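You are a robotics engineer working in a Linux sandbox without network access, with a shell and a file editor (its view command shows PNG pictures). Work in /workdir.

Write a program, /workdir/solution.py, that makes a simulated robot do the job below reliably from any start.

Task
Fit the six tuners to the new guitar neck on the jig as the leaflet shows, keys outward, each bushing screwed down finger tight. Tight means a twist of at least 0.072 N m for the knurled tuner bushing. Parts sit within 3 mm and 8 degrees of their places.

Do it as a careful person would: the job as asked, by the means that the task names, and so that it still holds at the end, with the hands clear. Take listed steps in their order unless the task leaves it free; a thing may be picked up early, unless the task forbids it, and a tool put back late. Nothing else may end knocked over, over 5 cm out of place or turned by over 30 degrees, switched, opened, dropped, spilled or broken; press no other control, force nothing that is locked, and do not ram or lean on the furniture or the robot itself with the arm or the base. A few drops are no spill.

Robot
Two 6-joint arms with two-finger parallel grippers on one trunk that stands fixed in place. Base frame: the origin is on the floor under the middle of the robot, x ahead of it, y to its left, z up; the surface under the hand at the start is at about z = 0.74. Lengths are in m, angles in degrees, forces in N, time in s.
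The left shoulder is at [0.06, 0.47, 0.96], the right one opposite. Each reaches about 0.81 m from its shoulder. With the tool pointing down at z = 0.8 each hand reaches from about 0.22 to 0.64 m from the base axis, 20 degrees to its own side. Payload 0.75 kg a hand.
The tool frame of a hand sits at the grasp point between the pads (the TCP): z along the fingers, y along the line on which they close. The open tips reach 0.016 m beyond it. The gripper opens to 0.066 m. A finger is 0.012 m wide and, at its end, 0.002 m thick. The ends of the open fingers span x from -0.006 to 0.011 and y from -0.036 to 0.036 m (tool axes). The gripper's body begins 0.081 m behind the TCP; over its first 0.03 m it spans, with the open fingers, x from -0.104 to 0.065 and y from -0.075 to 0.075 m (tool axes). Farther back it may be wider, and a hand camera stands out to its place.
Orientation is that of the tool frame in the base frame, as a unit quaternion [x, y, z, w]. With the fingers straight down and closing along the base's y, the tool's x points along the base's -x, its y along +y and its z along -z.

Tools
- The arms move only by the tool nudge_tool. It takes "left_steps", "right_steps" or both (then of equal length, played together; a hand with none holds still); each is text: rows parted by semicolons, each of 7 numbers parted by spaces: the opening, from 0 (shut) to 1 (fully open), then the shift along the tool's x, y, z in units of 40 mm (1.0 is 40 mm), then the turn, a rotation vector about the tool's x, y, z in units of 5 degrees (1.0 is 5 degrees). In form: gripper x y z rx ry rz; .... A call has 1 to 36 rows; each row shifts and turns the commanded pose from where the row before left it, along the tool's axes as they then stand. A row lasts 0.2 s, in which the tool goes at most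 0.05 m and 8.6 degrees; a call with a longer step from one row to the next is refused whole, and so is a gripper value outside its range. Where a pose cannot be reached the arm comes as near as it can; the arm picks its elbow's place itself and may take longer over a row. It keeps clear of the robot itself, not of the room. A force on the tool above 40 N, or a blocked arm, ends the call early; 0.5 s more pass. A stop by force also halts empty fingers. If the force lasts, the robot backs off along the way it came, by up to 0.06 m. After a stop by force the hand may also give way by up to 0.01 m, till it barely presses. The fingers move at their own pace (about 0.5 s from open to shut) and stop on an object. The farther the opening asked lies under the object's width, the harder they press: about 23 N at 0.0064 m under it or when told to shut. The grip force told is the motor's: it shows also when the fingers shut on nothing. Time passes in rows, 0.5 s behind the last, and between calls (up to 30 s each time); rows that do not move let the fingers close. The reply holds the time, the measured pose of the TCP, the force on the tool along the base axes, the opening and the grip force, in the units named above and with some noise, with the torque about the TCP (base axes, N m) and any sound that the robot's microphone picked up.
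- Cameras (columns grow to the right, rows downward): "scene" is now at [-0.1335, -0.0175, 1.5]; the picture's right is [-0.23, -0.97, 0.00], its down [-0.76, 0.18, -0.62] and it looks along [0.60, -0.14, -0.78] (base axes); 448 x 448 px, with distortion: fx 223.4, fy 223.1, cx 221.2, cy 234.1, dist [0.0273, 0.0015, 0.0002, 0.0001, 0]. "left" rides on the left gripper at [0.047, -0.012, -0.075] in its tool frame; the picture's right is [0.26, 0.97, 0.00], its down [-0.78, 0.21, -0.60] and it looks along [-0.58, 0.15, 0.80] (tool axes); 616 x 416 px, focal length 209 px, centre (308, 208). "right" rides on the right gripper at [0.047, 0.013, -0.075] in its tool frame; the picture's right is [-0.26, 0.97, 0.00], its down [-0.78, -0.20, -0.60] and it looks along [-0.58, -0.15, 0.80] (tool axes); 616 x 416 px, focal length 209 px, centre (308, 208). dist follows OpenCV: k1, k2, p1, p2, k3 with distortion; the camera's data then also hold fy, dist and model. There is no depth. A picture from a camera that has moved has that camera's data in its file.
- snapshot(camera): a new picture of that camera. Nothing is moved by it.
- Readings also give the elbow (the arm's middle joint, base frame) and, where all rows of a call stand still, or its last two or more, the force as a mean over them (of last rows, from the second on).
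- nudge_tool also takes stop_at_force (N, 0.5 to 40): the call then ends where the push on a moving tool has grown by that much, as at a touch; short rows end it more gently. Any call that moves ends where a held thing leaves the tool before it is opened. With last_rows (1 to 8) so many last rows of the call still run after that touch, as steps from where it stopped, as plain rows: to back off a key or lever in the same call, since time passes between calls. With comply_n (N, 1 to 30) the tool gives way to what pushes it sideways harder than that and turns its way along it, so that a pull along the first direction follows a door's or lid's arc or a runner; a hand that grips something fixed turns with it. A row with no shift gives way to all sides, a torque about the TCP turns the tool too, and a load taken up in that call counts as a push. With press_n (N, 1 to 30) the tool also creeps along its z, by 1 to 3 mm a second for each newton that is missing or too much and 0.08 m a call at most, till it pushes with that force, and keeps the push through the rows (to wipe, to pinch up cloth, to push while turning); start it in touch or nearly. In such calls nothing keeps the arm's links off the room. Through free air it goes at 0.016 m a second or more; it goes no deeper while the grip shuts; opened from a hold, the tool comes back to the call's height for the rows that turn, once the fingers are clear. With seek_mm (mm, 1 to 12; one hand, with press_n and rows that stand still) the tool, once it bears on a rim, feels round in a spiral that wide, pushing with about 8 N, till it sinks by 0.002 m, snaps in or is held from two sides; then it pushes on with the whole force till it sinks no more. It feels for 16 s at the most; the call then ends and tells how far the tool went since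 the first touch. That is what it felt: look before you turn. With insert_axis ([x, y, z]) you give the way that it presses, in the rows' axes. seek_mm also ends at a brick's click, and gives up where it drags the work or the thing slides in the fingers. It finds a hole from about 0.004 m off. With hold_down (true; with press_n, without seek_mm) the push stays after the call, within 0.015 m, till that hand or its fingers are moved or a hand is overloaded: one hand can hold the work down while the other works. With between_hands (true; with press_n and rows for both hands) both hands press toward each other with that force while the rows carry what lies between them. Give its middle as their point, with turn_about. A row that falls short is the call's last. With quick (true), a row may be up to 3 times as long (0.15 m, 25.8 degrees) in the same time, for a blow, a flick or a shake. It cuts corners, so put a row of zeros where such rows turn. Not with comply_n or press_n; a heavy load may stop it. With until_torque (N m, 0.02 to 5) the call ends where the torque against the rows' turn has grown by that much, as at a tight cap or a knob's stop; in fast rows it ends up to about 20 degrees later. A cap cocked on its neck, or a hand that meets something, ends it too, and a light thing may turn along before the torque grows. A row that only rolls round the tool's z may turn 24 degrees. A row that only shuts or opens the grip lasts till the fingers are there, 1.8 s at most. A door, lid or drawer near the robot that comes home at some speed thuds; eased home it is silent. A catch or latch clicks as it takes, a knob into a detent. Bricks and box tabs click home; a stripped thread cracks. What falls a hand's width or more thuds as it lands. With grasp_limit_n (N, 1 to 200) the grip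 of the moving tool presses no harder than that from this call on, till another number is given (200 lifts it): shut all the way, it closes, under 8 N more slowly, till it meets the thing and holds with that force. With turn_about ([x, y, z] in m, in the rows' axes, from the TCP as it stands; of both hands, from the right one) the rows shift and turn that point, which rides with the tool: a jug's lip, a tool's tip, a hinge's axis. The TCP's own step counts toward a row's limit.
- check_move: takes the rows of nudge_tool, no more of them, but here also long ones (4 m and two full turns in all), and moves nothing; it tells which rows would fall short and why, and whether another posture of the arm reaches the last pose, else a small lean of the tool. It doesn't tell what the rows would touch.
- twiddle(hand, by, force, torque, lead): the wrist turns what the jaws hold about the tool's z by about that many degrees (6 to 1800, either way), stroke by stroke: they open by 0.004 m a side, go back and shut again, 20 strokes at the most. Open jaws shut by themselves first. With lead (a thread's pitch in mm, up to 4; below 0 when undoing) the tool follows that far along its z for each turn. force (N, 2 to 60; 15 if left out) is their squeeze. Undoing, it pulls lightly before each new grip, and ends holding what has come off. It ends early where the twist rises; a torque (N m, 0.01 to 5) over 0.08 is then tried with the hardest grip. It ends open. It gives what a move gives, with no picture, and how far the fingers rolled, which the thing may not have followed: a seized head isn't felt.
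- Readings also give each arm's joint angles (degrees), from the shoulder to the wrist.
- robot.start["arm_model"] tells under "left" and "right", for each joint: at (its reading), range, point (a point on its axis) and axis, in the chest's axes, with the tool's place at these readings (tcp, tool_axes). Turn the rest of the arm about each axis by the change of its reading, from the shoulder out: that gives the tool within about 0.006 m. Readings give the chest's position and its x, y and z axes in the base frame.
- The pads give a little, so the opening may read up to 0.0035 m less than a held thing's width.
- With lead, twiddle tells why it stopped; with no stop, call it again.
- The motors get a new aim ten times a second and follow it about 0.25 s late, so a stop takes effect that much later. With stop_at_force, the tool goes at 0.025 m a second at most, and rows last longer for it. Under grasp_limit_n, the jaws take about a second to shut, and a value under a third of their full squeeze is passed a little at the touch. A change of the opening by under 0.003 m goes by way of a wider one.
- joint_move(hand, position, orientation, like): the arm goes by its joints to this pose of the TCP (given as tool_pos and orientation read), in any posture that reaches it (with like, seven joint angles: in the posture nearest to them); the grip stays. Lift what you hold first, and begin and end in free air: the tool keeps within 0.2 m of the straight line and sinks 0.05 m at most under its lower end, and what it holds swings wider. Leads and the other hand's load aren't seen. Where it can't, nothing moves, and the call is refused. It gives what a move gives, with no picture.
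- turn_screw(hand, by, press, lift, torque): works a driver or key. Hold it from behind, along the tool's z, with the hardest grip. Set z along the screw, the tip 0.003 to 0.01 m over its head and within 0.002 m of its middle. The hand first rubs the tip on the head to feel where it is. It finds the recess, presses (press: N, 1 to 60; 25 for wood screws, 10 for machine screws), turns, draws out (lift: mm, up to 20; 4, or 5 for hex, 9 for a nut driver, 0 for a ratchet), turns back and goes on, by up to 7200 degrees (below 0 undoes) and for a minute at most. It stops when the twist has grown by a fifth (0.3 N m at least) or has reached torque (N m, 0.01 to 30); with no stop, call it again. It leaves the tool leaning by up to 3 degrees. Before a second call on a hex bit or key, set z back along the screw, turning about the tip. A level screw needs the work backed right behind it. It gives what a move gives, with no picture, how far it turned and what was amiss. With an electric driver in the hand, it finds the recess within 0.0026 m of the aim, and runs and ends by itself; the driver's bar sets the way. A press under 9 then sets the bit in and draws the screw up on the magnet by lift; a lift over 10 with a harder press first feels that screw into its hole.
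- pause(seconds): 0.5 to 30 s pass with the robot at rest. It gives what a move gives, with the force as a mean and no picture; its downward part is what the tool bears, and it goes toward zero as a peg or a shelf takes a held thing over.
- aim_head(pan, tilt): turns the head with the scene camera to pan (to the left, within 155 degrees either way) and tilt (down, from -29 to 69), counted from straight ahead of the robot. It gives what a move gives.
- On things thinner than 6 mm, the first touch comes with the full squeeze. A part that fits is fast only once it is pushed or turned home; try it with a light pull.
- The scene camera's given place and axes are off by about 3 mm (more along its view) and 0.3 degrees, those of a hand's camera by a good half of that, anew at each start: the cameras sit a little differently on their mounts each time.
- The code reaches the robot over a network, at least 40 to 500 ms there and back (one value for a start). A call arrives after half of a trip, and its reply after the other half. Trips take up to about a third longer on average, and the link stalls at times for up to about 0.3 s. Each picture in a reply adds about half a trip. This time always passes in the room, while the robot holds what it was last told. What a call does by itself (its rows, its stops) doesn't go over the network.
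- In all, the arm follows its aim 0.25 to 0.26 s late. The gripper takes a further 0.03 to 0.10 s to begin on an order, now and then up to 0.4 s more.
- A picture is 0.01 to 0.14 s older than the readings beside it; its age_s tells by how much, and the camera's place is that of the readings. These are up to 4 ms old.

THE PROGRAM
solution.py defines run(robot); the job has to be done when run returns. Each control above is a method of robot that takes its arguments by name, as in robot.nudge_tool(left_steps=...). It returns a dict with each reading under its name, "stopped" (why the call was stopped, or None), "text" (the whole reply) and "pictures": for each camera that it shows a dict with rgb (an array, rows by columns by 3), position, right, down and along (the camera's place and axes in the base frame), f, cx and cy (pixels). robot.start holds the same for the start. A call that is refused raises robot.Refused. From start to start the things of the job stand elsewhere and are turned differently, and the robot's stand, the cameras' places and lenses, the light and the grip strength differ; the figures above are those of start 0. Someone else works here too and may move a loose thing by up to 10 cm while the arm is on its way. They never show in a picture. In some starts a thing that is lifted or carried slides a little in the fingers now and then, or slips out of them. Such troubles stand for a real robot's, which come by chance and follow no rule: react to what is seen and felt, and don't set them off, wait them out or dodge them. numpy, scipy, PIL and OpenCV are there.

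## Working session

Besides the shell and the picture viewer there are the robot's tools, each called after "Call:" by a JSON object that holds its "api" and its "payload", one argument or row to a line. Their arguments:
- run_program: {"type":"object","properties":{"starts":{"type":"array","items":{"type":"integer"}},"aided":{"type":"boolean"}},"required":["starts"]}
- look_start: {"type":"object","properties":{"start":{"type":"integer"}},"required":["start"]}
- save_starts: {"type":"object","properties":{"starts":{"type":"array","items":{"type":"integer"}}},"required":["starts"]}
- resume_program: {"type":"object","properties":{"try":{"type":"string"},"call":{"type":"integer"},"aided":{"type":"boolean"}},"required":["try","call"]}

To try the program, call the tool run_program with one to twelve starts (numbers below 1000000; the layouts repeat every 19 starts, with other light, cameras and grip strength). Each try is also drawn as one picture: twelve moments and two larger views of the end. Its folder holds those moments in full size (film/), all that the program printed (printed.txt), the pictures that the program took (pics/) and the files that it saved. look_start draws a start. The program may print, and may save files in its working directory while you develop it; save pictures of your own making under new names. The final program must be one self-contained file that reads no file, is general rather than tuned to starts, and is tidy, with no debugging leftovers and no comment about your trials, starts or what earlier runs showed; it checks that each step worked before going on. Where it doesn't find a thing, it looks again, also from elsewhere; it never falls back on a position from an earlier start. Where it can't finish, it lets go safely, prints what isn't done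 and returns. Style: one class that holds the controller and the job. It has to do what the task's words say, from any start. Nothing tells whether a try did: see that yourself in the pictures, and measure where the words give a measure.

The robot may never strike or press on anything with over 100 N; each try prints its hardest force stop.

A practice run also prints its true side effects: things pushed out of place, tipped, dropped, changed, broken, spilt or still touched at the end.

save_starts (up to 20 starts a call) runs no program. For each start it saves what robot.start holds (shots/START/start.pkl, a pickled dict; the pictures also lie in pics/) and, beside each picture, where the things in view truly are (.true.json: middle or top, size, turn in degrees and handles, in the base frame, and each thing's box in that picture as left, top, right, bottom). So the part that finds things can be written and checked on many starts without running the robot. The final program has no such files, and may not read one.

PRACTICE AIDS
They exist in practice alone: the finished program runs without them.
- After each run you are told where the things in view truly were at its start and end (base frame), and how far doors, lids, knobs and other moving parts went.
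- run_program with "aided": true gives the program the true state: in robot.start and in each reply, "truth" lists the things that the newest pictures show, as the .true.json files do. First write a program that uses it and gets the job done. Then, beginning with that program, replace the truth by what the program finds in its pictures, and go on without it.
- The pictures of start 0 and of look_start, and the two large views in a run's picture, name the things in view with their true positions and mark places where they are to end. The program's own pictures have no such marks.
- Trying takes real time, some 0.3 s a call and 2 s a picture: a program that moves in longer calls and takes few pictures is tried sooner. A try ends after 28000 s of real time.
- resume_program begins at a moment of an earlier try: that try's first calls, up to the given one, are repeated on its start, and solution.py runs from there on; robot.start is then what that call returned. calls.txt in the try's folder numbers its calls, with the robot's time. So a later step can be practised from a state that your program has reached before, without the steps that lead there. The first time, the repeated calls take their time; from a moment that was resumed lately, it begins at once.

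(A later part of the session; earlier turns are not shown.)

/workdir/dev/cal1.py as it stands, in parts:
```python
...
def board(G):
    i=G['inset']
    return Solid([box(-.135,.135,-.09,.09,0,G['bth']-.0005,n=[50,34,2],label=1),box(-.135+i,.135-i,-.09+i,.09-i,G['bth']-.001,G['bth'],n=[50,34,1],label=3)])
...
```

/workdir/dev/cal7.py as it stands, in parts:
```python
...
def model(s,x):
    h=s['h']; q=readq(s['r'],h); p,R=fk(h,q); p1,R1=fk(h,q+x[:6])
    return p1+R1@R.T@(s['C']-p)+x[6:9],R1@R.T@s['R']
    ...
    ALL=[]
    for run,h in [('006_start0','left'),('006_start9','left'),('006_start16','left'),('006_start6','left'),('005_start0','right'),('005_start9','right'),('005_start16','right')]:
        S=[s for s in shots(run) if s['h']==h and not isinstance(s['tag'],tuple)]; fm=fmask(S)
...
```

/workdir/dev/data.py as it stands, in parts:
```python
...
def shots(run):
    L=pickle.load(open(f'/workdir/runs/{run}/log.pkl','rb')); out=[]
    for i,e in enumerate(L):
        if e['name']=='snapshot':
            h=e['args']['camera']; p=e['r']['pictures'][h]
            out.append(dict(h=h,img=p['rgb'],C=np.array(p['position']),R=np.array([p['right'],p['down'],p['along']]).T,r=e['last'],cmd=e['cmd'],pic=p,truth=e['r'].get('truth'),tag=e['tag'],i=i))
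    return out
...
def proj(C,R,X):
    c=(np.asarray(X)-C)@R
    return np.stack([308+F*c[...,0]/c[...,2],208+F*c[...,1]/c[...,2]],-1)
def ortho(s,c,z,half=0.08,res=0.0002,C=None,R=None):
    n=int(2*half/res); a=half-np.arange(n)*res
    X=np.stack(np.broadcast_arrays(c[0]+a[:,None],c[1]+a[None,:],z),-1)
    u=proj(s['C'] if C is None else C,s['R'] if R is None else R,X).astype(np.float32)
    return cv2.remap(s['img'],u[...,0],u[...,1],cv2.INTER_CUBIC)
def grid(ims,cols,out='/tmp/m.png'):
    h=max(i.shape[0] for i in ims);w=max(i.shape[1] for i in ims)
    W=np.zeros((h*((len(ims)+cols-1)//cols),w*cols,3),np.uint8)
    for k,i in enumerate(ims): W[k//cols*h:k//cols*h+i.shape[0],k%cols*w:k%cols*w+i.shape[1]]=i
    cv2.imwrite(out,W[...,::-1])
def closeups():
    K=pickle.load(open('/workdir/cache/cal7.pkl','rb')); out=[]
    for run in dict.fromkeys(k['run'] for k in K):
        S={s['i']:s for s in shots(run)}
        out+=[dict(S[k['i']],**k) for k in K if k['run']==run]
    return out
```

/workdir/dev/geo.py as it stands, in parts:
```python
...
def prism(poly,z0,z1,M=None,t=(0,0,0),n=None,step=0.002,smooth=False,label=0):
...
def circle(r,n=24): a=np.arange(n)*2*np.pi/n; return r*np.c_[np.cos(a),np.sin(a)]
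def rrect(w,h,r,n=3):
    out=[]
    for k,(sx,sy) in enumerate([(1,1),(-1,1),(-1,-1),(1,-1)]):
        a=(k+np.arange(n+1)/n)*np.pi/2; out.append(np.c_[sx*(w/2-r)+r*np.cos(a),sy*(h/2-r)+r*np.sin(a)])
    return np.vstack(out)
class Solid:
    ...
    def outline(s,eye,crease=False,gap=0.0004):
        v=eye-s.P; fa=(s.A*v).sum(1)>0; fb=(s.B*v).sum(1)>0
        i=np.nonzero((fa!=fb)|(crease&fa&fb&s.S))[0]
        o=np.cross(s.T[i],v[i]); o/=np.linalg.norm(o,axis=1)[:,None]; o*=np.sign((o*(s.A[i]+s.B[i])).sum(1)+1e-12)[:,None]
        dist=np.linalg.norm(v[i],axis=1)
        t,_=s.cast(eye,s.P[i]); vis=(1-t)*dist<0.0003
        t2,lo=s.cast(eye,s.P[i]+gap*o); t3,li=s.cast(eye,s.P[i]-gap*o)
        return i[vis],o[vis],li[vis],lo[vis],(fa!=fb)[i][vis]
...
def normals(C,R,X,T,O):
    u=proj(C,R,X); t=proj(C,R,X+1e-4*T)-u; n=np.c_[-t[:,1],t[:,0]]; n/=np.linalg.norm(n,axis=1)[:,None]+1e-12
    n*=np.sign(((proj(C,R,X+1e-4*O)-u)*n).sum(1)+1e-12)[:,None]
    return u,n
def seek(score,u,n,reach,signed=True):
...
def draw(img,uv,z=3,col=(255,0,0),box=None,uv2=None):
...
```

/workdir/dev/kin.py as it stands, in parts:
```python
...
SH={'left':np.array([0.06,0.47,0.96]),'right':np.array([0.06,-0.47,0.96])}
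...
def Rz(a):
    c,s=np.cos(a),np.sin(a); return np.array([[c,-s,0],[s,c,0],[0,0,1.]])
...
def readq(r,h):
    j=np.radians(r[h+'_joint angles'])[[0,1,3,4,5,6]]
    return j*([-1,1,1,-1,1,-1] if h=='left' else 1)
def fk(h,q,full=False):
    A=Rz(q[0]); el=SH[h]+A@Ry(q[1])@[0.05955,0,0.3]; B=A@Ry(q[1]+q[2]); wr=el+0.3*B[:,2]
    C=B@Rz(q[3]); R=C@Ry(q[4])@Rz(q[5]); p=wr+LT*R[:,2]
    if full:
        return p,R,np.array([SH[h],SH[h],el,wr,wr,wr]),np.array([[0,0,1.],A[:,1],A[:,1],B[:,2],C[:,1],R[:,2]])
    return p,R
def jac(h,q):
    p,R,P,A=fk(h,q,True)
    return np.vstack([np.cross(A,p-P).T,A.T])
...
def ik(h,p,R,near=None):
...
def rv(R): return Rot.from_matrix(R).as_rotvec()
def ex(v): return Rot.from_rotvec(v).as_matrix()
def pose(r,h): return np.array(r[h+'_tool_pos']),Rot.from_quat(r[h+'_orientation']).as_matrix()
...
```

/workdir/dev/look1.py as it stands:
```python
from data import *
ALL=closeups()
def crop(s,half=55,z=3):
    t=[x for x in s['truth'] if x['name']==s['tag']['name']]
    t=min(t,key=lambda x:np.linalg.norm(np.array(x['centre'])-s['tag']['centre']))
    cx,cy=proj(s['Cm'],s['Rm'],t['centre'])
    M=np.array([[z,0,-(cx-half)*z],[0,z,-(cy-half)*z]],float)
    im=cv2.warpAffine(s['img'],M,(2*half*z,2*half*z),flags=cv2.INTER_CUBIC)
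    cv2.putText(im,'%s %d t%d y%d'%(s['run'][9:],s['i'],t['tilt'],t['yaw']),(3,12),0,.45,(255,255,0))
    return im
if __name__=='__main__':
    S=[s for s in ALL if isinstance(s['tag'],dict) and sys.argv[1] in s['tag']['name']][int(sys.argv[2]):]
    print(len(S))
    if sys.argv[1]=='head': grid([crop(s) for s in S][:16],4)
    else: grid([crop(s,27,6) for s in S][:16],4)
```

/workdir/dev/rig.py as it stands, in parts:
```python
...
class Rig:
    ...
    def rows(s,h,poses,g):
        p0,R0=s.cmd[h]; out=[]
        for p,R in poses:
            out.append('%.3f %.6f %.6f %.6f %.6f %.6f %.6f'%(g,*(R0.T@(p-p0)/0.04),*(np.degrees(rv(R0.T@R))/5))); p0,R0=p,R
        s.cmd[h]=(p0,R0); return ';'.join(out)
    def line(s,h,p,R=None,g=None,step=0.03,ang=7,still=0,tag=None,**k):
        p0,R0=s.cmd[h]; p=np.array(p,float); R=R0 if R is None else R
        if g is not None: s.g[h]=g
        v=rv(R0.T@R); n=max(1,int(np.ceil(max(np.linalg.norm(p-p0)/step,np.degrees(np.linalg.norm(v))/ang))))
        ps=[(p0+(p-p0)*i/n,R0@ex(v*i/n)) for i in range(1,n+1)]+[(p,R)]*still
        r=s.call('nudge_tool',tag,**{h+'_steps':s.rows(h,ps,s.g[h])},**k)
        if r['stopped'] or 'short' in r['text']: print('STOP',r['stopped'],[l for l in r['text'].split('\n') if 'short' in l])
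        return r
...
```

View /tmp/m.png

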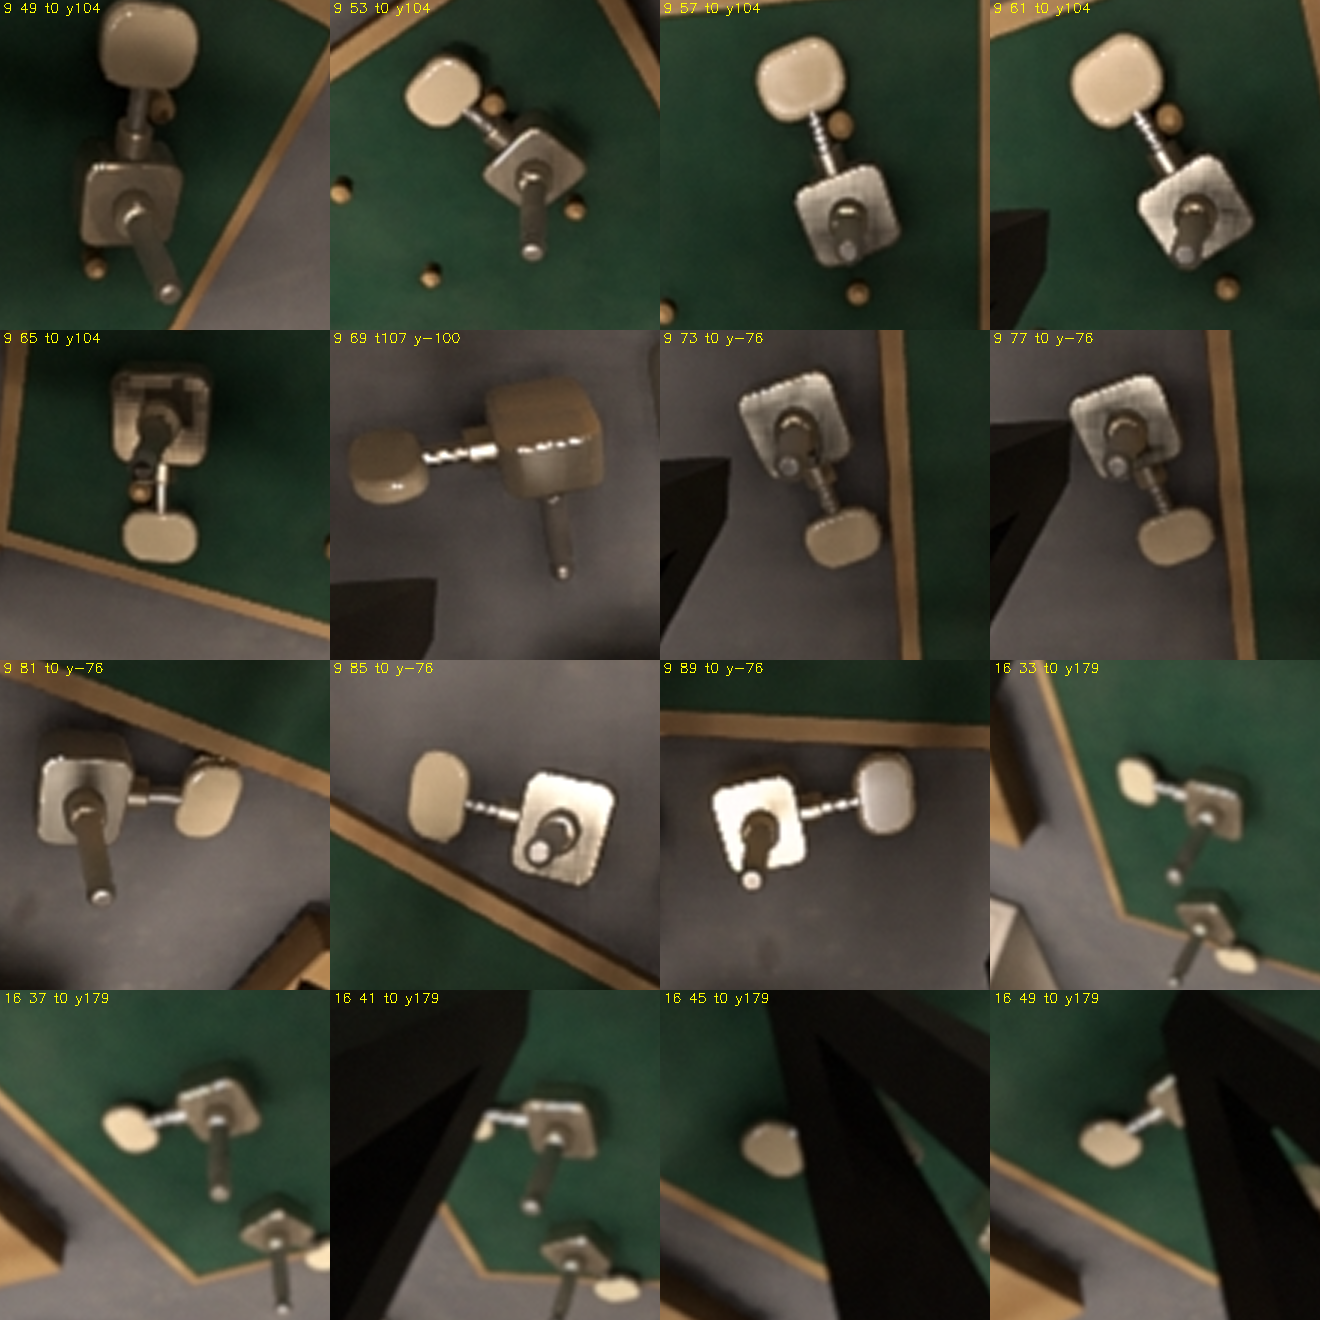

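```bash
cd /workdir/dev; python3 - <<'E'
import sys; sys.argv=['x']
from look1 import *
S=[s for s in ALL if isinstance(s['tag'],dict) and 'bush' in s['tag']['name']]
print(len(S)); grid([crop(s,22,6) for s in S][:20],5)
E
```

```text
14
```

View /tmp/m.png

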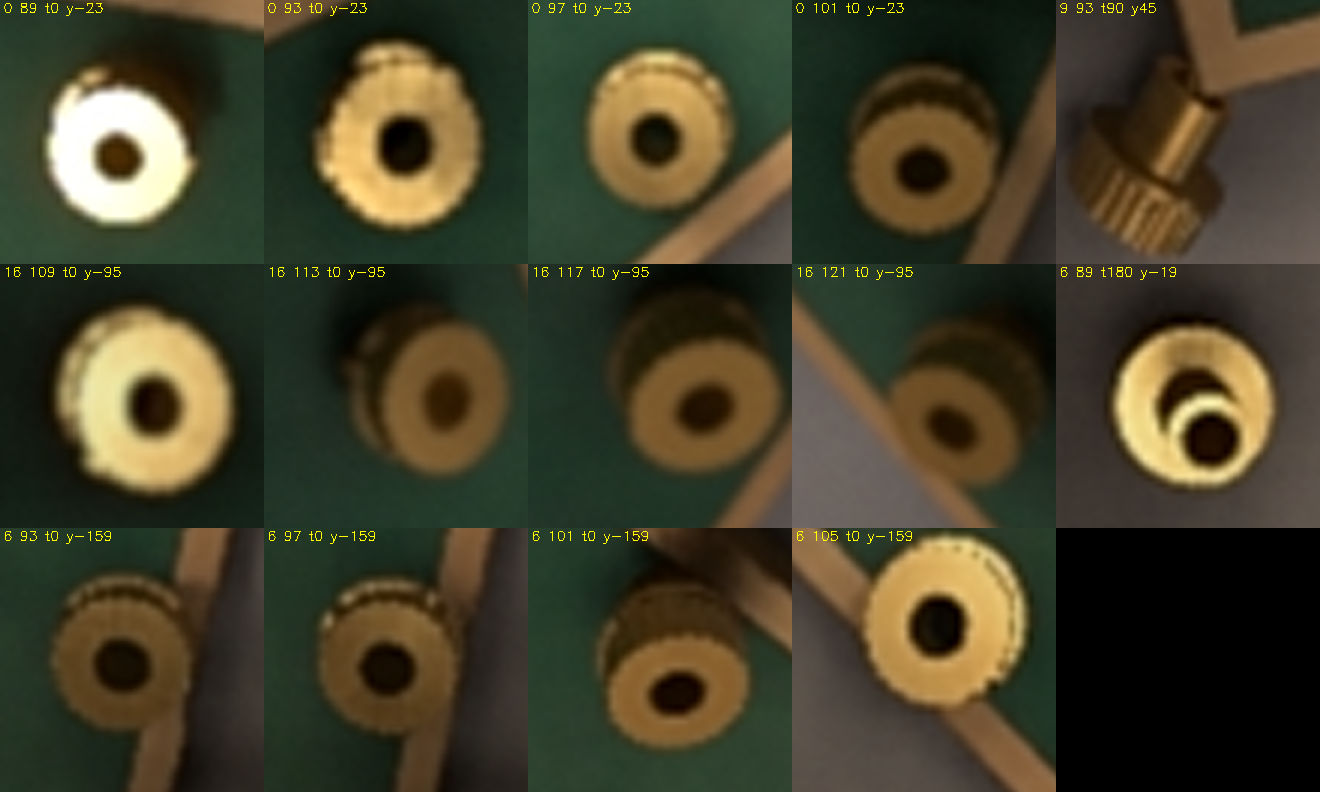

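```bash
cd /workdir/dev; ls ../shots/0 ../shots/0/pics ../runs/003_start0; python3 - <<'E'
import json,glob,numpy as np
from kin import *
for k in range(19):
    T={}
    for f in glob.glob(f'../shots/{k}/**/*.true.json',recursive=True):
        d=json.load(open(f)); d=d if isinstance(d,list) else d.get('things',d)
        for t in d: T[(t['name'],tuple(t['centre']))]=t
    g=lambda n:[t for (m,_),t in T.items() if m==n]
    J=g('tuner jig'); B=g('tuner board')[0]['centre']; N=g('new guitar neck')[0]
    J=np.array(J[0]['centre']) if J else np.round((np.array(B)+[.07,-.44,0]-[.045,.025,0])/.05)*.05+[.045,.025,0]
    D=lambda p:[np.hypot(*(np.array(p[:2])-SH[h][:2])) for h in SH]
    f=lambda p:'%s%2d'%('LR'[int(np.argmin(D(p)))],min(D(p))*100+.5)
    print(k,J[:2].round(3),'N%.2f,%.2f,%d'%(N['centre'][0]-J[0],N['centre'][1]-J[1],N['yaw']),'|',*[f(J+[s*.024,.257-.042*i,0]) for s in(-1,1) for i in range(3)],'| T',*[f(t['centre'])+('/%d'%t['tilt'] if t['tilt']>3 else '') for t in g('machine head tuner')],'| B',*[f(t['centre'])+('/%d'%t['tilt'] if t['tilt']>3 else '') for t in g('knurled tuner bushing')])
E
```

```text
../runs/003_start0:
calls.txt
film.png
log.pkl
printed.txt
solution.py

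../shots/0:
pics
start.pkl

../shots/0/pics:
000_left.json
000_left.png
000_left.true.json
000_right.json
000_right.png
000_right.true.json
000_scene.json
000_scene.png
000_scene.true.json
0 [ 0.545 -0.275] N-0.15,-0.02,-91 | R65 R62 R59 R68 R65 R63 | T L52 L63 R49 L53 R55 L45 | B L35/90 L37 L44 L39 L48 L49
1 [ 0.545 -0.275] N-0.14,-0.08,-97 | R65 R62 R59 R68 R65 R63 | T L43 L68 L50 L59 L52 L55 | B R46 L50 L56 L45 L42 L37
2 [ 0.545 -0.275] N-0.15,-0.05,-93 | R65 R62 R59 R68 R65 R63 | T L43/25 L64 L48 L59 L53 L68/16 | B L49 L45 L38 L53 L50
3 [ 0.545 -0.275] N-0.17,-0.04,-89 | R65 R62 R59 R68 R65 R63 | T L49/106 L61 L55 L38 L43/37 L65 | B L48 L41 R39 L70 L60 L49
4 [ 0.595 -0.225] N-0.14,-0.06,-88 | L67 R69 R66 L71 R72 R70 | T L35/14 L45 L43 L39 L67 L55 | B L60 L46 L51 L51 L62
5 [ 0.545 -0.275] N-0.17,-0.00,-91 | R65 R62 R59 R68 R65 R63 | T L52 L57 L39/15 L63/42 L68/15 L37 | B L46 L52 L71 L44 L44
6 [ 0.595 -0.225] N-0.17,-0.04,-83 | L67 R69 R66 L71 R72 R70 | T L35 L51 L69 L62 L65 L41 | B L61 L50 L56 L44 L38 L36/180
7 [ 0.495 -0.325] N-0.15,0.00,-93 | R57 R55 R52 R61 R58 R56 | T L44 L69 L59 L49 L56 L30 | B L62 L51 L55 L35/180 L35 L42/180
8 [ 0.545 -0.275] N-0.15,-0.03,-92 | R65 R62 R59 R68 R65 R63 | T L60/19 L53 L70 L33 L40 L37/26 | B L48 L56 L52/180 L48 L56 L45
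9 [ 0.595 -0.125] N-0.14,-0.05,-90 | L61 L64 L66 L65 L68 L70 | T L46/107 L38 L33 L65/15 L49 L66 | B L45 L33/90 L47 L37 L38 L60/69
10 [ 0.545 -0.325] N-0.16,-0.05,-89 | R61 R58 R56 R65 R62 R60 | T L58 L40 L57 L47 L73 L47/14 | B L51 L38/90 L42 L65/90 R56 R45
11 [ 0.545 -0.175] N-0.17,-0.05,-88 | L60 L63 R66 L64 L67 R69 | T L52 L60 L33 L32 L37/107 L30 | B L41 L48 L47 L46 L51 L55
12 [ 0.545 -0.175] N-0.16,-0.01,-91 | L60 L63 R66 L64 L67 R69 | T L45 L27 L44 L60 L39 L52 | B L52 L55 R61 L30/180 L35 R51
13 [ 0.545 -0.275] N-0.17,-0.01,-90 | R65 R62 R59 R68 R65 R63 | T L37 L37/23 L68/24 L49 L49 L58/90 | B L50 L53 L59 L57 R58 L45/180
14 [ 0.595 -0.175] N-0.14,-0.09,-93 | L64 L67 R69 L68 L71 R73 | T L49 L58 L48 L59/35 L38 L39 | B L48 L64 L57 L56 L34 L36
15 [ 0.545 -0.275] N-0.15,-0.08,-93 | R65 R62 R59 R68 R65 R63 | T L40/107 L68 L39 L57 L65 L63/36 | B L46/90 L34 L50 L62 L54 L46
16 [ 0.645 -0.225] N-0.22,-0.03,-90 | L71 R73 R70 L75 R76 R74 | T L52 L59 L50 L44/90 L42 L67 | B L41/180 R59 L53 L54 L63
17 [ 0.545 -0.225] N-0.13,-0.08,-89 | L64 R65 R62 L67 R69 R66 | T L39 L34/90 L66 L42/16 L49/16 L32 | B L48 L48 L52 L64 L57 L55
18 [ 0.545 -0.125] N-0.14,0.00,-89 | L57 L60 L62 L61 L64 L66 | T L64 L33 L40 L46/22 L40 L55 | B L39 L43 L28 L37 L36 L29
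```

View /workdir/runs/003_start0/film.png

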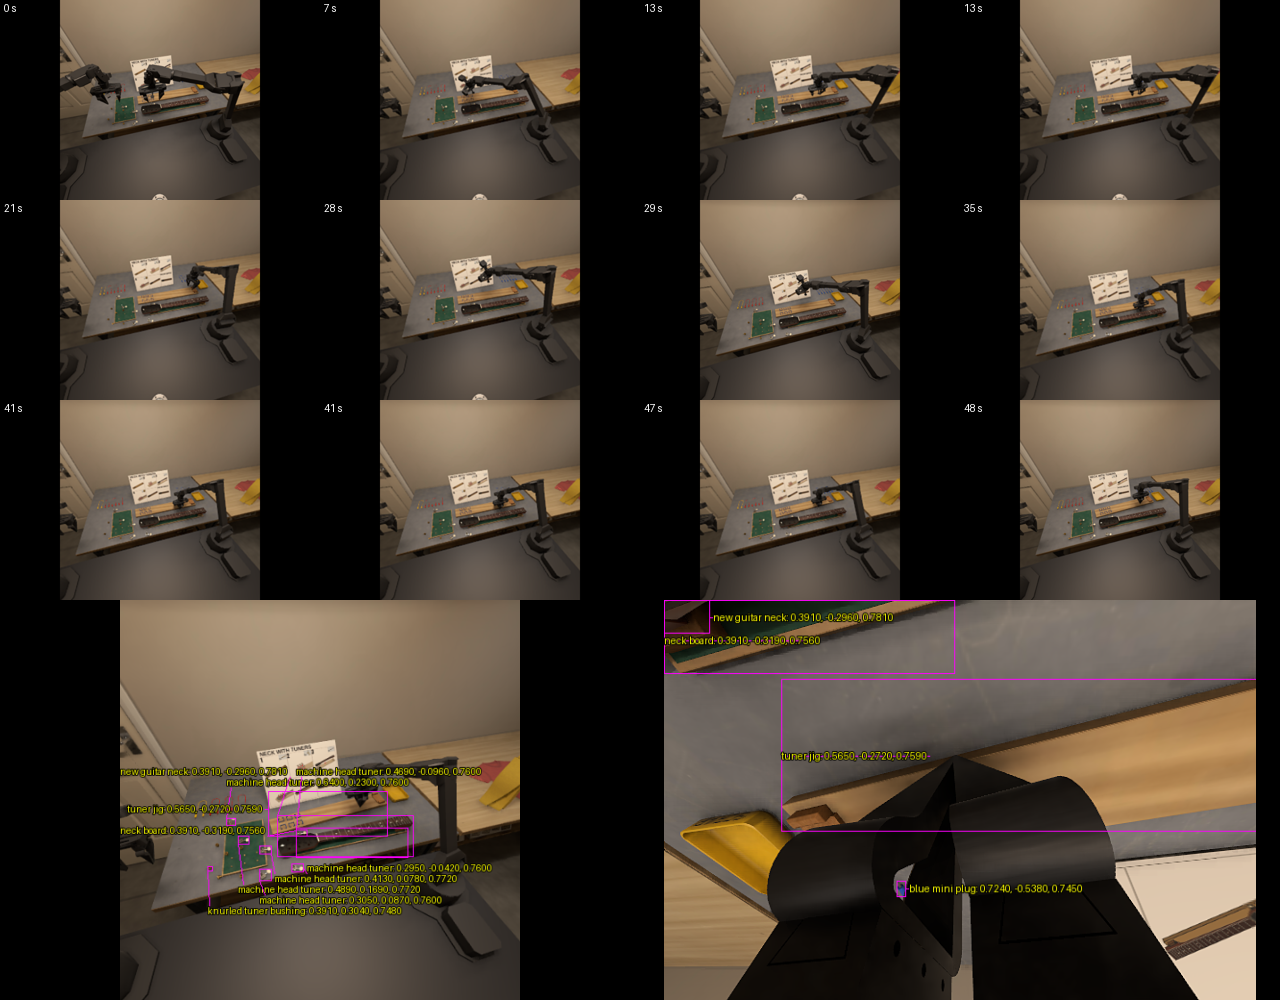

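```bash
cd /workdir/dev; cat > fit1.py <<'E'
from data import *; from geo import *
from scipy.optimize import least_squares
MX=np.array([[0,0,1.],[1,0,0],[0,1,0]])
def tuner(G):
    g={k:v/1000 for k,v in G.items()}
    return Solid([prism(rrect(g['a'],g['b'],g['r'],2),0,g['h'],n=[1,1,7,4][:0]+[1,1,6,3],label=1),
      prism(circle(g['rb'],12),g['h'],g['hb'],n=[1,1],label=2),prism(circle(g['rp'],16),g['h'],g['H'],n=[1,8],label=3),
      prism(circle(g['rs'],12),g['a']/2,g['ls'],M=MX,t=(0,0,g['zs']),n=[1,2],label=4),prism(circle(g['rr'],12),g['ls'],g['kx']-g['ka']/2,M=MX,t=(0,0,g['zs']),n=[1,4],label=5),
      prism(rrect(g['ka'],g['kb'],g['kr'],3),g['k0'],g['k1'],t=(g['kx'],0,0),n=[1,1,1,3,2],label=6)])
def bushing(G):
    g={k:v/1000 for k,v in G.items()}
    return Solid([prism(circle(g['rs']),0,g['z1'],n=[1,3],label=1),prism(circle(g['rf']),g['z1'],g['z2'],n=[1,1],label=2),prism(circle(g['rh']),g['z2'],g['H'],n=[1,3],label=3),
       prism(circle(g['ri'],16),g['H']-1e-4,g['H']+1e-5,n=[1,1],label=4)])
def feat(img):
    f=np.log(img.astype(np.float32)+12); L=f.mean(2,keepdims=True); return 100*(L*.6+(f-L)*2)
def fit(kind,G,model,V,fixed=(),its=(4,3,2,1.5,1.5,1.2)):
    keys=[k for k in G if k not in fixed]; objs=sorted({v['obj'] for v in V})
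    for reach in its:
        sol=model(G); dP=[(model(dict(G,**{k:G[k]+.01})).P-sol.P)/.01 for k in keys]
        n=len(keys)+6*len(objs)+3*len(V); rows=[];rhs=[]
        for j,v in enumerate(V):
            p,R=P0[v['obj']]; C=v['C']; Q=v['R']
            i,o,li,lo,sil=sol.outline(R.T@(C-p),crease=True); X=sol.P[i]@R.T+p
            u,nn=normals(C,Q,X,sol.T[i]@R.T,o@R.T); k=(u>3).all(1)&(u<[612,412]).all(1)&(sol.P[i][:,2]>(.001 if R[2,2]>.9 else -1)); i,X,u,nn=i[k],X[k],u[k],nn[k]
            d,st=seek(v['f'],u,nn,reach); w=np.clip(st/25,0,1)/.35/np.sqrt(1+(d/(reach/3))**2); v['u']=u; v['u2']=(u+d[:,None]*nn)[st>10]; v['e']=np.median(abs(d))
            g=np.stack([((proj(C,Q,X+e*1e-6)-u)*nn).sum(1)/1e-6 for e in np.eye(3)],1)
            A=np.zeros((len(i),n)); A[:,:len(keys)]=np.stack([((D[i]@R.T)*g).sum(1) for D in dP],1)
            a=len(keys)+6*objs.index(v['obj']); A[:,a:a+3]=g; A[:,a+3:a+6]=np.cross(X-p,g); a=len(keys)+6*len(objs)+3*j; A[:,a:a+3]=-g
            rows.append(A*w[:,None]); rhs.append(d*w)
            B=np.zeros((3,n)); B[:,a:a+3]=np.eye(3)/v['sg']; rows.append(B); rhs.append((v['C0']-C)/v['sg'])
        for j,ob in enumerate(objs):
            a=len(keys)+6*j; B=np.zeros((6,n)); sg=np.array([.002,.002,.0002,.003,.003,.1]) if abs(P0[ob][1][2,2])>.99 else np.array([.003]*3+[.1]*3); B[:,a:a+6]=np.diag(1/sg); rows.append(B); rhs.append(np.r_[P00[ob][0]-P0[ob][0],rv(P00[ob][1]@P0[ob][1].T)]/sg)
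        B=np.eye(len(keys),n)/.3; rows.append(B); rhs.append(np.zeros(len(keys)))
        x=np.linalg.lstsq(np.vstack(rows),np.concatenate(rhs),rcond=None)[0]
        if reach<3:
            for k,d in zip(keys,x): G[k]+=d
        for j,ob in enumerate(objs): a=len(keys)+6*j; P0[ob]=(P0[ob][0]+x[a:a+3],ex(x[a+3:a+6])@P0[ob][1])
        for j,v in enumerate(V): a=len(keys)+6*len(objs)+3*j; v['C']=v['C']+x[a:a+3]
    print({k:round(float(v),2) for k,v in G.items()}); print(np.round([v['e'] for v in V],2))
    for ob in objs: print(ob,(P0[ob][0]-P00[ob][0])*1000,np.degrees(rv(P0[ob][1]@P00[ob][1].T)))
    print('cam shift',np.round([np.linalg.norm(v['C']-v['C0'])*1000 for v in V],1))
P0={};P00={}
if __name__=='__main__':
    kind=sys.argv[1]; V=[]
    for s in closeups():
        if not isinstance(s['tag'],dict) or kind not in s['tag']['name']: continue
        t=min([x for x in s['truth'] if x['name']==s['tag']['name']],key=lambda x:np.linalg.norm(np.array(x['centre'])-s['tag']['centre']))
        if t['tilt']>3 or t['centre']!=s['tag']['centre']: continue
        ob=(s['run'],tuple(t['centre'])); R=Rz(np.radians(t['yaw']+90)); p=np.r_[t['centre'][:2],t['foot_top_z'][0]]-R@[.0135*(kind=='head'),0,0]
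        P0[ob]=P00[ob]=(p,R); good=s['fr']>.8 and s['n']>250
        C,Q=(s['Ct'],s['Rt']) if good else (s['Cm'],s['Rm'])
        V.append(dict(obj=ob,C=C,C0=C,R=Q,f=feat(s['img']),img=s['img'],sg=.0004 if good else .0015))
    if kind=='head':
        G=dict(a=20,b=22,r=3,h=14,rb=3.5,hb=17,rp=2.3,H=40,rs=2.5,ls=14,zs=8,rr=1.4,kx=30.5,ka=13,kb=19,kr=5,k0=5,k1=11); fit(kind,G,tuner,V,its=(4,3,3,2,2,2,1.5,1.5,1.5,1.5,1.2,1.2))
    else:
        G=dict(rs=3.7,z1=8,z2=9,rf=7.5,rh=7,H=15,ri=2.5); fit(kind,G,bushing,V,its=(4,3,3,2,2,1.5,1.5,1.5,1.2))
    ims=[]
    for v in V[::max(1,len(V)//12)][:12]:
        c=(v['u'].min(0)+v['u'].max(0))/2; h,z=(41,4) if kind=='head' else (23,7); ims.append(draw(v['img'],v['u'],z,box=(*(c-h).astype(int),*((c-h).astype(int)+2*h))))
    grid(ims,4)
E
python3 fit1.py head
```

```text
{'a': 19.46, 'b': 21.57, 'r': 3.44, 'h': 10.65, 'rb': 4.37, 'hb': 17.43, 'rp': 2.3, 'H': 40.12, 'rs': 1.14, 'ls': 14.73, 'zs': 6.96, 'rr': 1.06, 'kx': 30.0, 'ka': 14.22, 'kb': 19.29, 'kr': 5.86, 'k0': 6.97, 'k1': 7.06}
[0.4  0.32 0.27 0.31 0.3  0.31 0.5  0.46 0.22 0.47 0.25 0.28 0.27 0.33 0.21 0.32 0.19 0.2  0.32 0.22 0.29 0.28 0.22 0.36 0.33 0.46 0.28 0.4  0.35 0.82 0.26 0.69 0.86 0.2  0.26 0.74 0.26 0.25 0.31
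 0.28 0.34 0.7  0.4  0.63 0.38 0.34 0.6 ]
('006_start0', (0.305, 0.087, 0.76)) [-0.664  0.083 -0.119] [ 0.128 -0.194  0.676]
('006_start0', (0.489, 0.169, 0.772)) [-0.171 -0.533  0.83 ] [0.282 0.127 0.045]
('006_start16', (0.546, 0.36, 0.76)) [0.043 2.446 0.077] [-0.073  0.163  0.162]
('006_start6', (0.44, 0.327, 0.76)) [-1.538 -1.296 -0.617] [-0.15  -0.275  0.322]
('006_start6', (0.468, 0.16, 0.772)) [-0.867 -1.041 -0.234] [-0.21   0.43  -0.343]
('006_start9', (0.426, 0.363, 0.772)) [0.052 0.292 0.396] [ 0.375 -0.361 -0.087]
('006_start9', (0.478, 0.209, 0.76)) [ 0.058 -0.721 -0.495] [0.274 0.299 0.556]
cam shift [0.6 1.8 0.8 1.1 0.9 1.4 1.4 1.1 0.5 1.2 1.1 3.1 1.6 0.7 0.5 0.2 1.6 1.6 3.  0.5 0.5 0.8 1.8 0.7 0.4 1.2 1.  1.8 2.2 1.9 2.5 3.5 0.9 0.6 0.3 1.5 0.5 0.2 1.2 0.6 1.4 1.  1.3 1.6 2.3 1.2 2. ]
```

View /tmp/m.png

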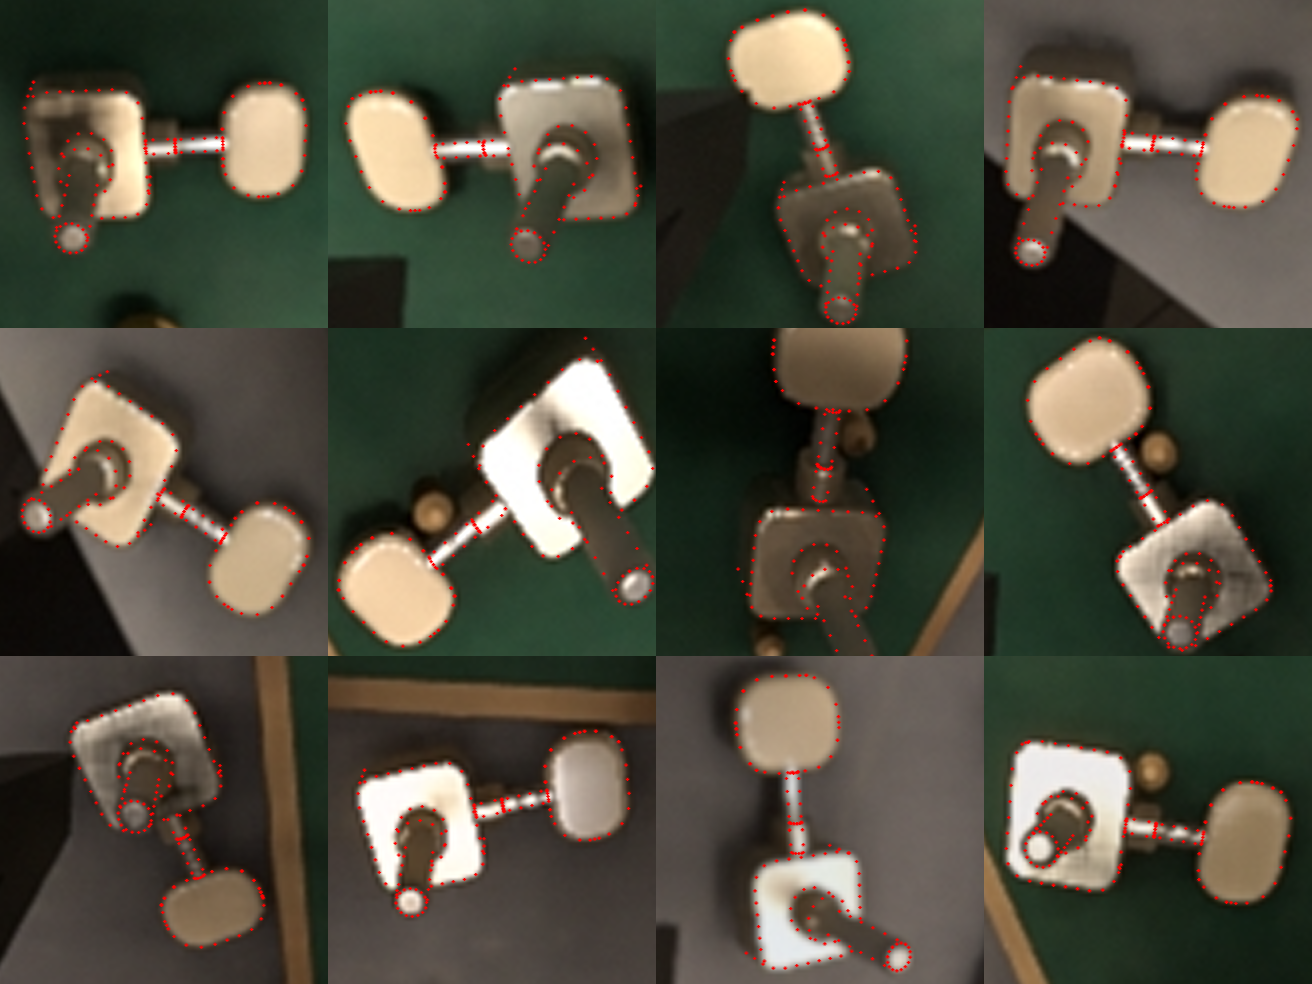

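```bash
cd /workdir/dev; python3 fit1.py bush >/tmp/o; head -1 /tmp/o; python3 - <<'E'
from data import *
A=closeups()
S=[s for s in A if s['tag']=='head' and s['fr']>.8 and s['n']>200]
ims=[]
for s in S[:4]+[s for s in A if s['tag']=='neck' and s['run']=='005_start9'][:2]:
    N=[t for t in s['truth'] if 'guitar' in t['name']][0]; a=np.radians(N['yaw']+90); Q=Rz(-a); c=np.array(N['centre'])
    C=Q@(s['Ct']-c)+[0,0,c[2]]; R=Q@s['Rt']; y=.24 if s['tag']=='head' else 0
    im=ortho(s,[0,y],.795 if s['tag']!='head' else .788,.1,.0003,C,R)[160:500]
    im=(255*(im/255.)**.6).astype(np.uint8)
    for k in range(-10,11): 
        x=int(333+k*33.33); cv2.line(im,(x,0),(x,8 if k%5 else 20),(255,255,0)); cv2.line(im,(0,x-160),(8 if k%5 else 20,x-160),(255,255,0))
    ims.append(im)
grid(ims,2)
E
```

```text
{'rs': 3.68, 'z1': 9.4, 'z2': 9.75, 'rf': 7.74, 'rh': 7.86, 'H': 13.96, 'ri': 2.72}
```

View /tmp/m.png

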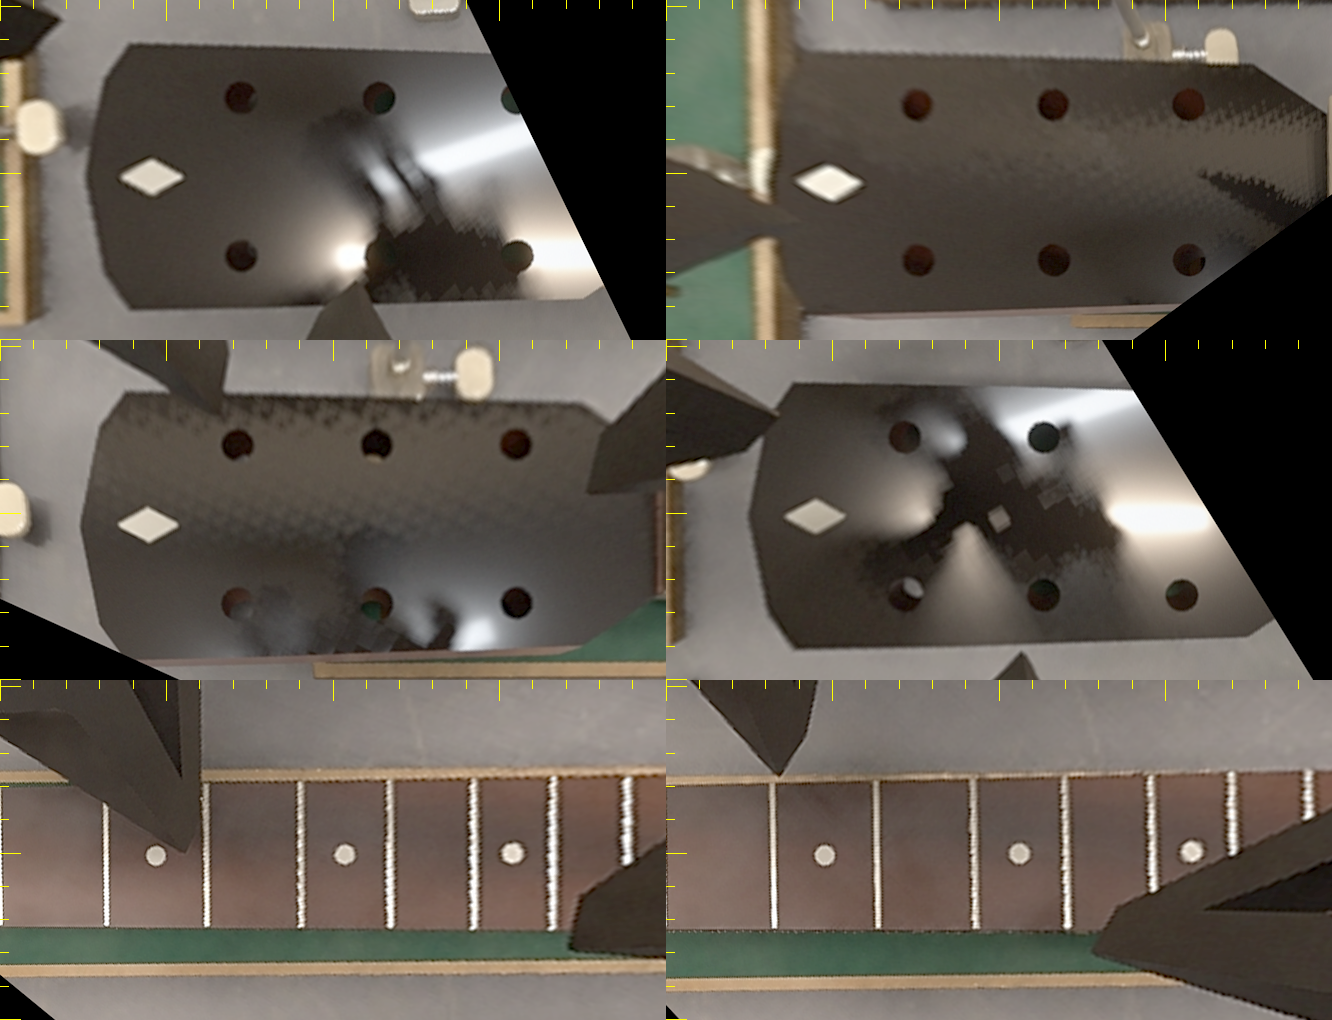

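```bash
cd /workdir/dev
python3 -c "import matplotlib" ; python3 - <<'E'
from data import *
W=np.full((1000,1500,3),255,np.uint8)
for a,run in enumerate(['005_start0','005_start9']):
  L=pickle.load(open(f'/workdir/runs/{run}/log.pkl','rb'))
  for b,nm in enumerate('AB'):
    E=[e for e in L if e['tag'] in(nm,nm+'p')]
    qc=np.degrees([ik('left',*e['cmd']['left'],readq(e['r'],'left')) for e in E]); q=np.degrees([ik('left',*pose(e['r'],'left'),readq(e['r'],'left')) for e in E])
    for j in range(6):
        x0,y0=j*250+30,(a*2+b)*250+200; s=[150,55,75,75,75,75][j]
        P=np.c_[x0+(qc[:,j]-qc[:,j].min())*s,y0-(q[:,j]-q[:,j].min())*s].astype(int)
        for k in range(len(P)-1): cv2.line(W,tuple(P[k]),tuple(P[k+1]),(200,0,0) if k<11 else (0,150,0) if k<26 else (0,0,220),1); cv2.circle(W,tuple(P[k+1]),4 if E[k+1]['name']=='pause' else 2,(0,0,0),1)
        cv2.putText(W,'j%d %.2f..%.2f'%(j,(q-qc)[:,j].min(),(q-qc)[:,j].max()),(x0,y0+25),0,.5,(0,0,0))
cv2.imwrite('/tmp/m.png',W[...,::-1]); print(E[3]['r']['text'])
E
```

```text
t: 112.8
left_tool_pos: [0.5546, 0.028, 0.825]
left_orientation: [0.342, 0.879, -0.115, 0.312]
left_force: [-7.0, 5.9, 3.5]
left_ft_torque: [-0.01, 0.1, 0.03]
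left_width: 0.0659
left_finger_force: 0.1
left_joint angles: [41.8, 49.5, 0.0, 65.9, -0.4, 25.8, -0.4]
left_elbow: [0.2588, 0.2915, 1.1079]
right_tool_pos: [0.2982, -0.4997, 0.9967]
right_orientation: [-0.002, 1.0, 0.002, -0.006]
right_force: [0.5, -0.3, -0.4]
right_ft_torque: [-0.02, -0.01, -0.02]
right_width: 0.0661
right_finger_force: 0.1
right_joint angles: [-7.2, -20.7, 0.0, 123.2, 0.1, 78.2, -7.4]
right_elbow: [0.0079, -0.4637, 1.2621]
left joints allow a turn about the tool's z of: [170.0, -170.0]
chest position: [-0.0001, 0.0001, 0.96]
chest axes: [[1.0, 0.0, 0.0], [0.0, 1.0, 0.0], [0.0, 0.0, 1.0]]
head pan, tilt: [-2.0, 43.7]Traceback (most recent call last):
  File "<string>", line 1, in <module>
    import matplotlib
ModuleNotFoundError: No module named 'matplotlib'
```

View /tmp/m.png

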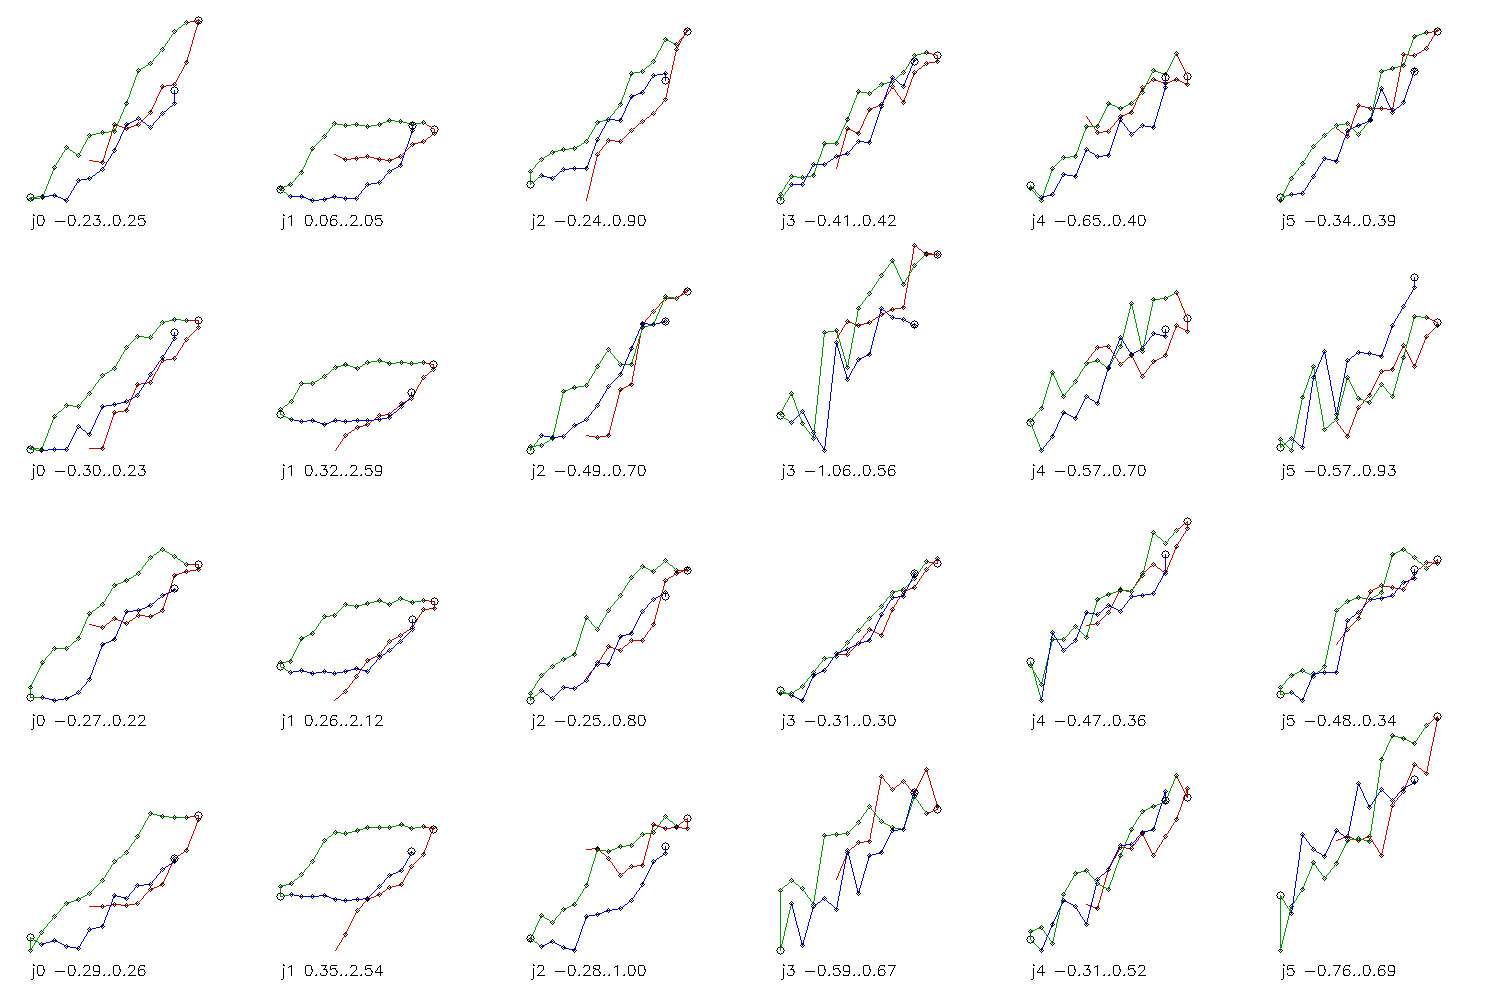

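```bash
cd /workdir/dev; cat >> kin.py <<'E'
def fused(r,h):
    q=readq(r,h); p,R,P,A=fk(h,q,True); pm,Rm=pose(r,h); J=jac(h,q); Je=np.cross(A,P[2]-P).T*[1,1,0,0,0,0]
    M=np.vstack([J[:3]/1e-4,J[3:]/1.2e-3,Je/1e-4,np.eye(6)/6e-4]); e=np.r_[(pm-p)/1e-4,rv(Rm@R.T)/1.2e-3,(np.array(r[h+'_elbow'])-P[2])/1e-4,np.zeros(6)]
    x=np.linalg.lstsq(M,e,rcond=None)[0]; fused.res=e-M@x
    return q+x
E
python3 - <<'E'
from data import *
W=np.full((1000,1500,3),255,np.uint8); res=[]
for a,run in enumerate(['005_start0','005_start9']):
  L=pickle.load(open(f'/workdir/runs/{run}/log.pkl','rb'))
  for b,nm in enumerate('AB'):
    E=[e for e in L if e['tag'] in(nm,nm+'p')]
    qc=np.degrees([ik('left',*e['cmd']['left'],readq(e['r'],'left')) for e in E]); q=[]
    for e in E: q.append(fused(e['r'],'left')); res.append(fused.res)
    q=np.degrees(q)
    for j in range(6):
        x0,y0=j*250+30,(a*2+b)*250+200; s=[150,55,75,75,75,75][j]
        P=np.c_[x0+(qc[:,j]-qc[:,j].min())*s,y0-(q[:,j]-q[:,j].min())*s].astype(int)
        for k in range(len(P)-1): cv2.line(W,tuple(P[k]),tuple(P[k+1]),(200,0,0) if k<11 else (0,150,0) if k<26 else (0,0,220),1); cv2.circle(W,tuple(P[k+1]),4 if E[k+1]['name']=='pause' else 2,(0,0,0),1)
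        cv2.putText(W,'j%d %.2f..%.2f'%(j,(q-qc)[:,j].min(),(q-qc)[:,j].max()),(x0,y0+25),0,.5,(0,0,0))
cv2.imwrite('/tmp/m.png',W[...,::-1]); print(np.mean(res,0),'\n',np.std(res,0))
s=shots('005_start0')[3]; print(repr(s['C']),repr(s['pic']['right']),s['pic']['position'][0])
E
```

```text
[-0.39  -0.399 -0.023 -0.095 -0.419  0.289  0.854  1.065 -0.725 -0.249 -0.153  0.3    0.451  0.421  0.148] 
 [ 2.756  3.714  4.464  1.287  1.107  1.323 11.412 11.388 12.779  2.035  3.686  3.859  2.292  1.719  0.672]
array([0.32 , 0.198, 0.997]) array([-0.305,  0.951, -0.048]) 0.3203
```

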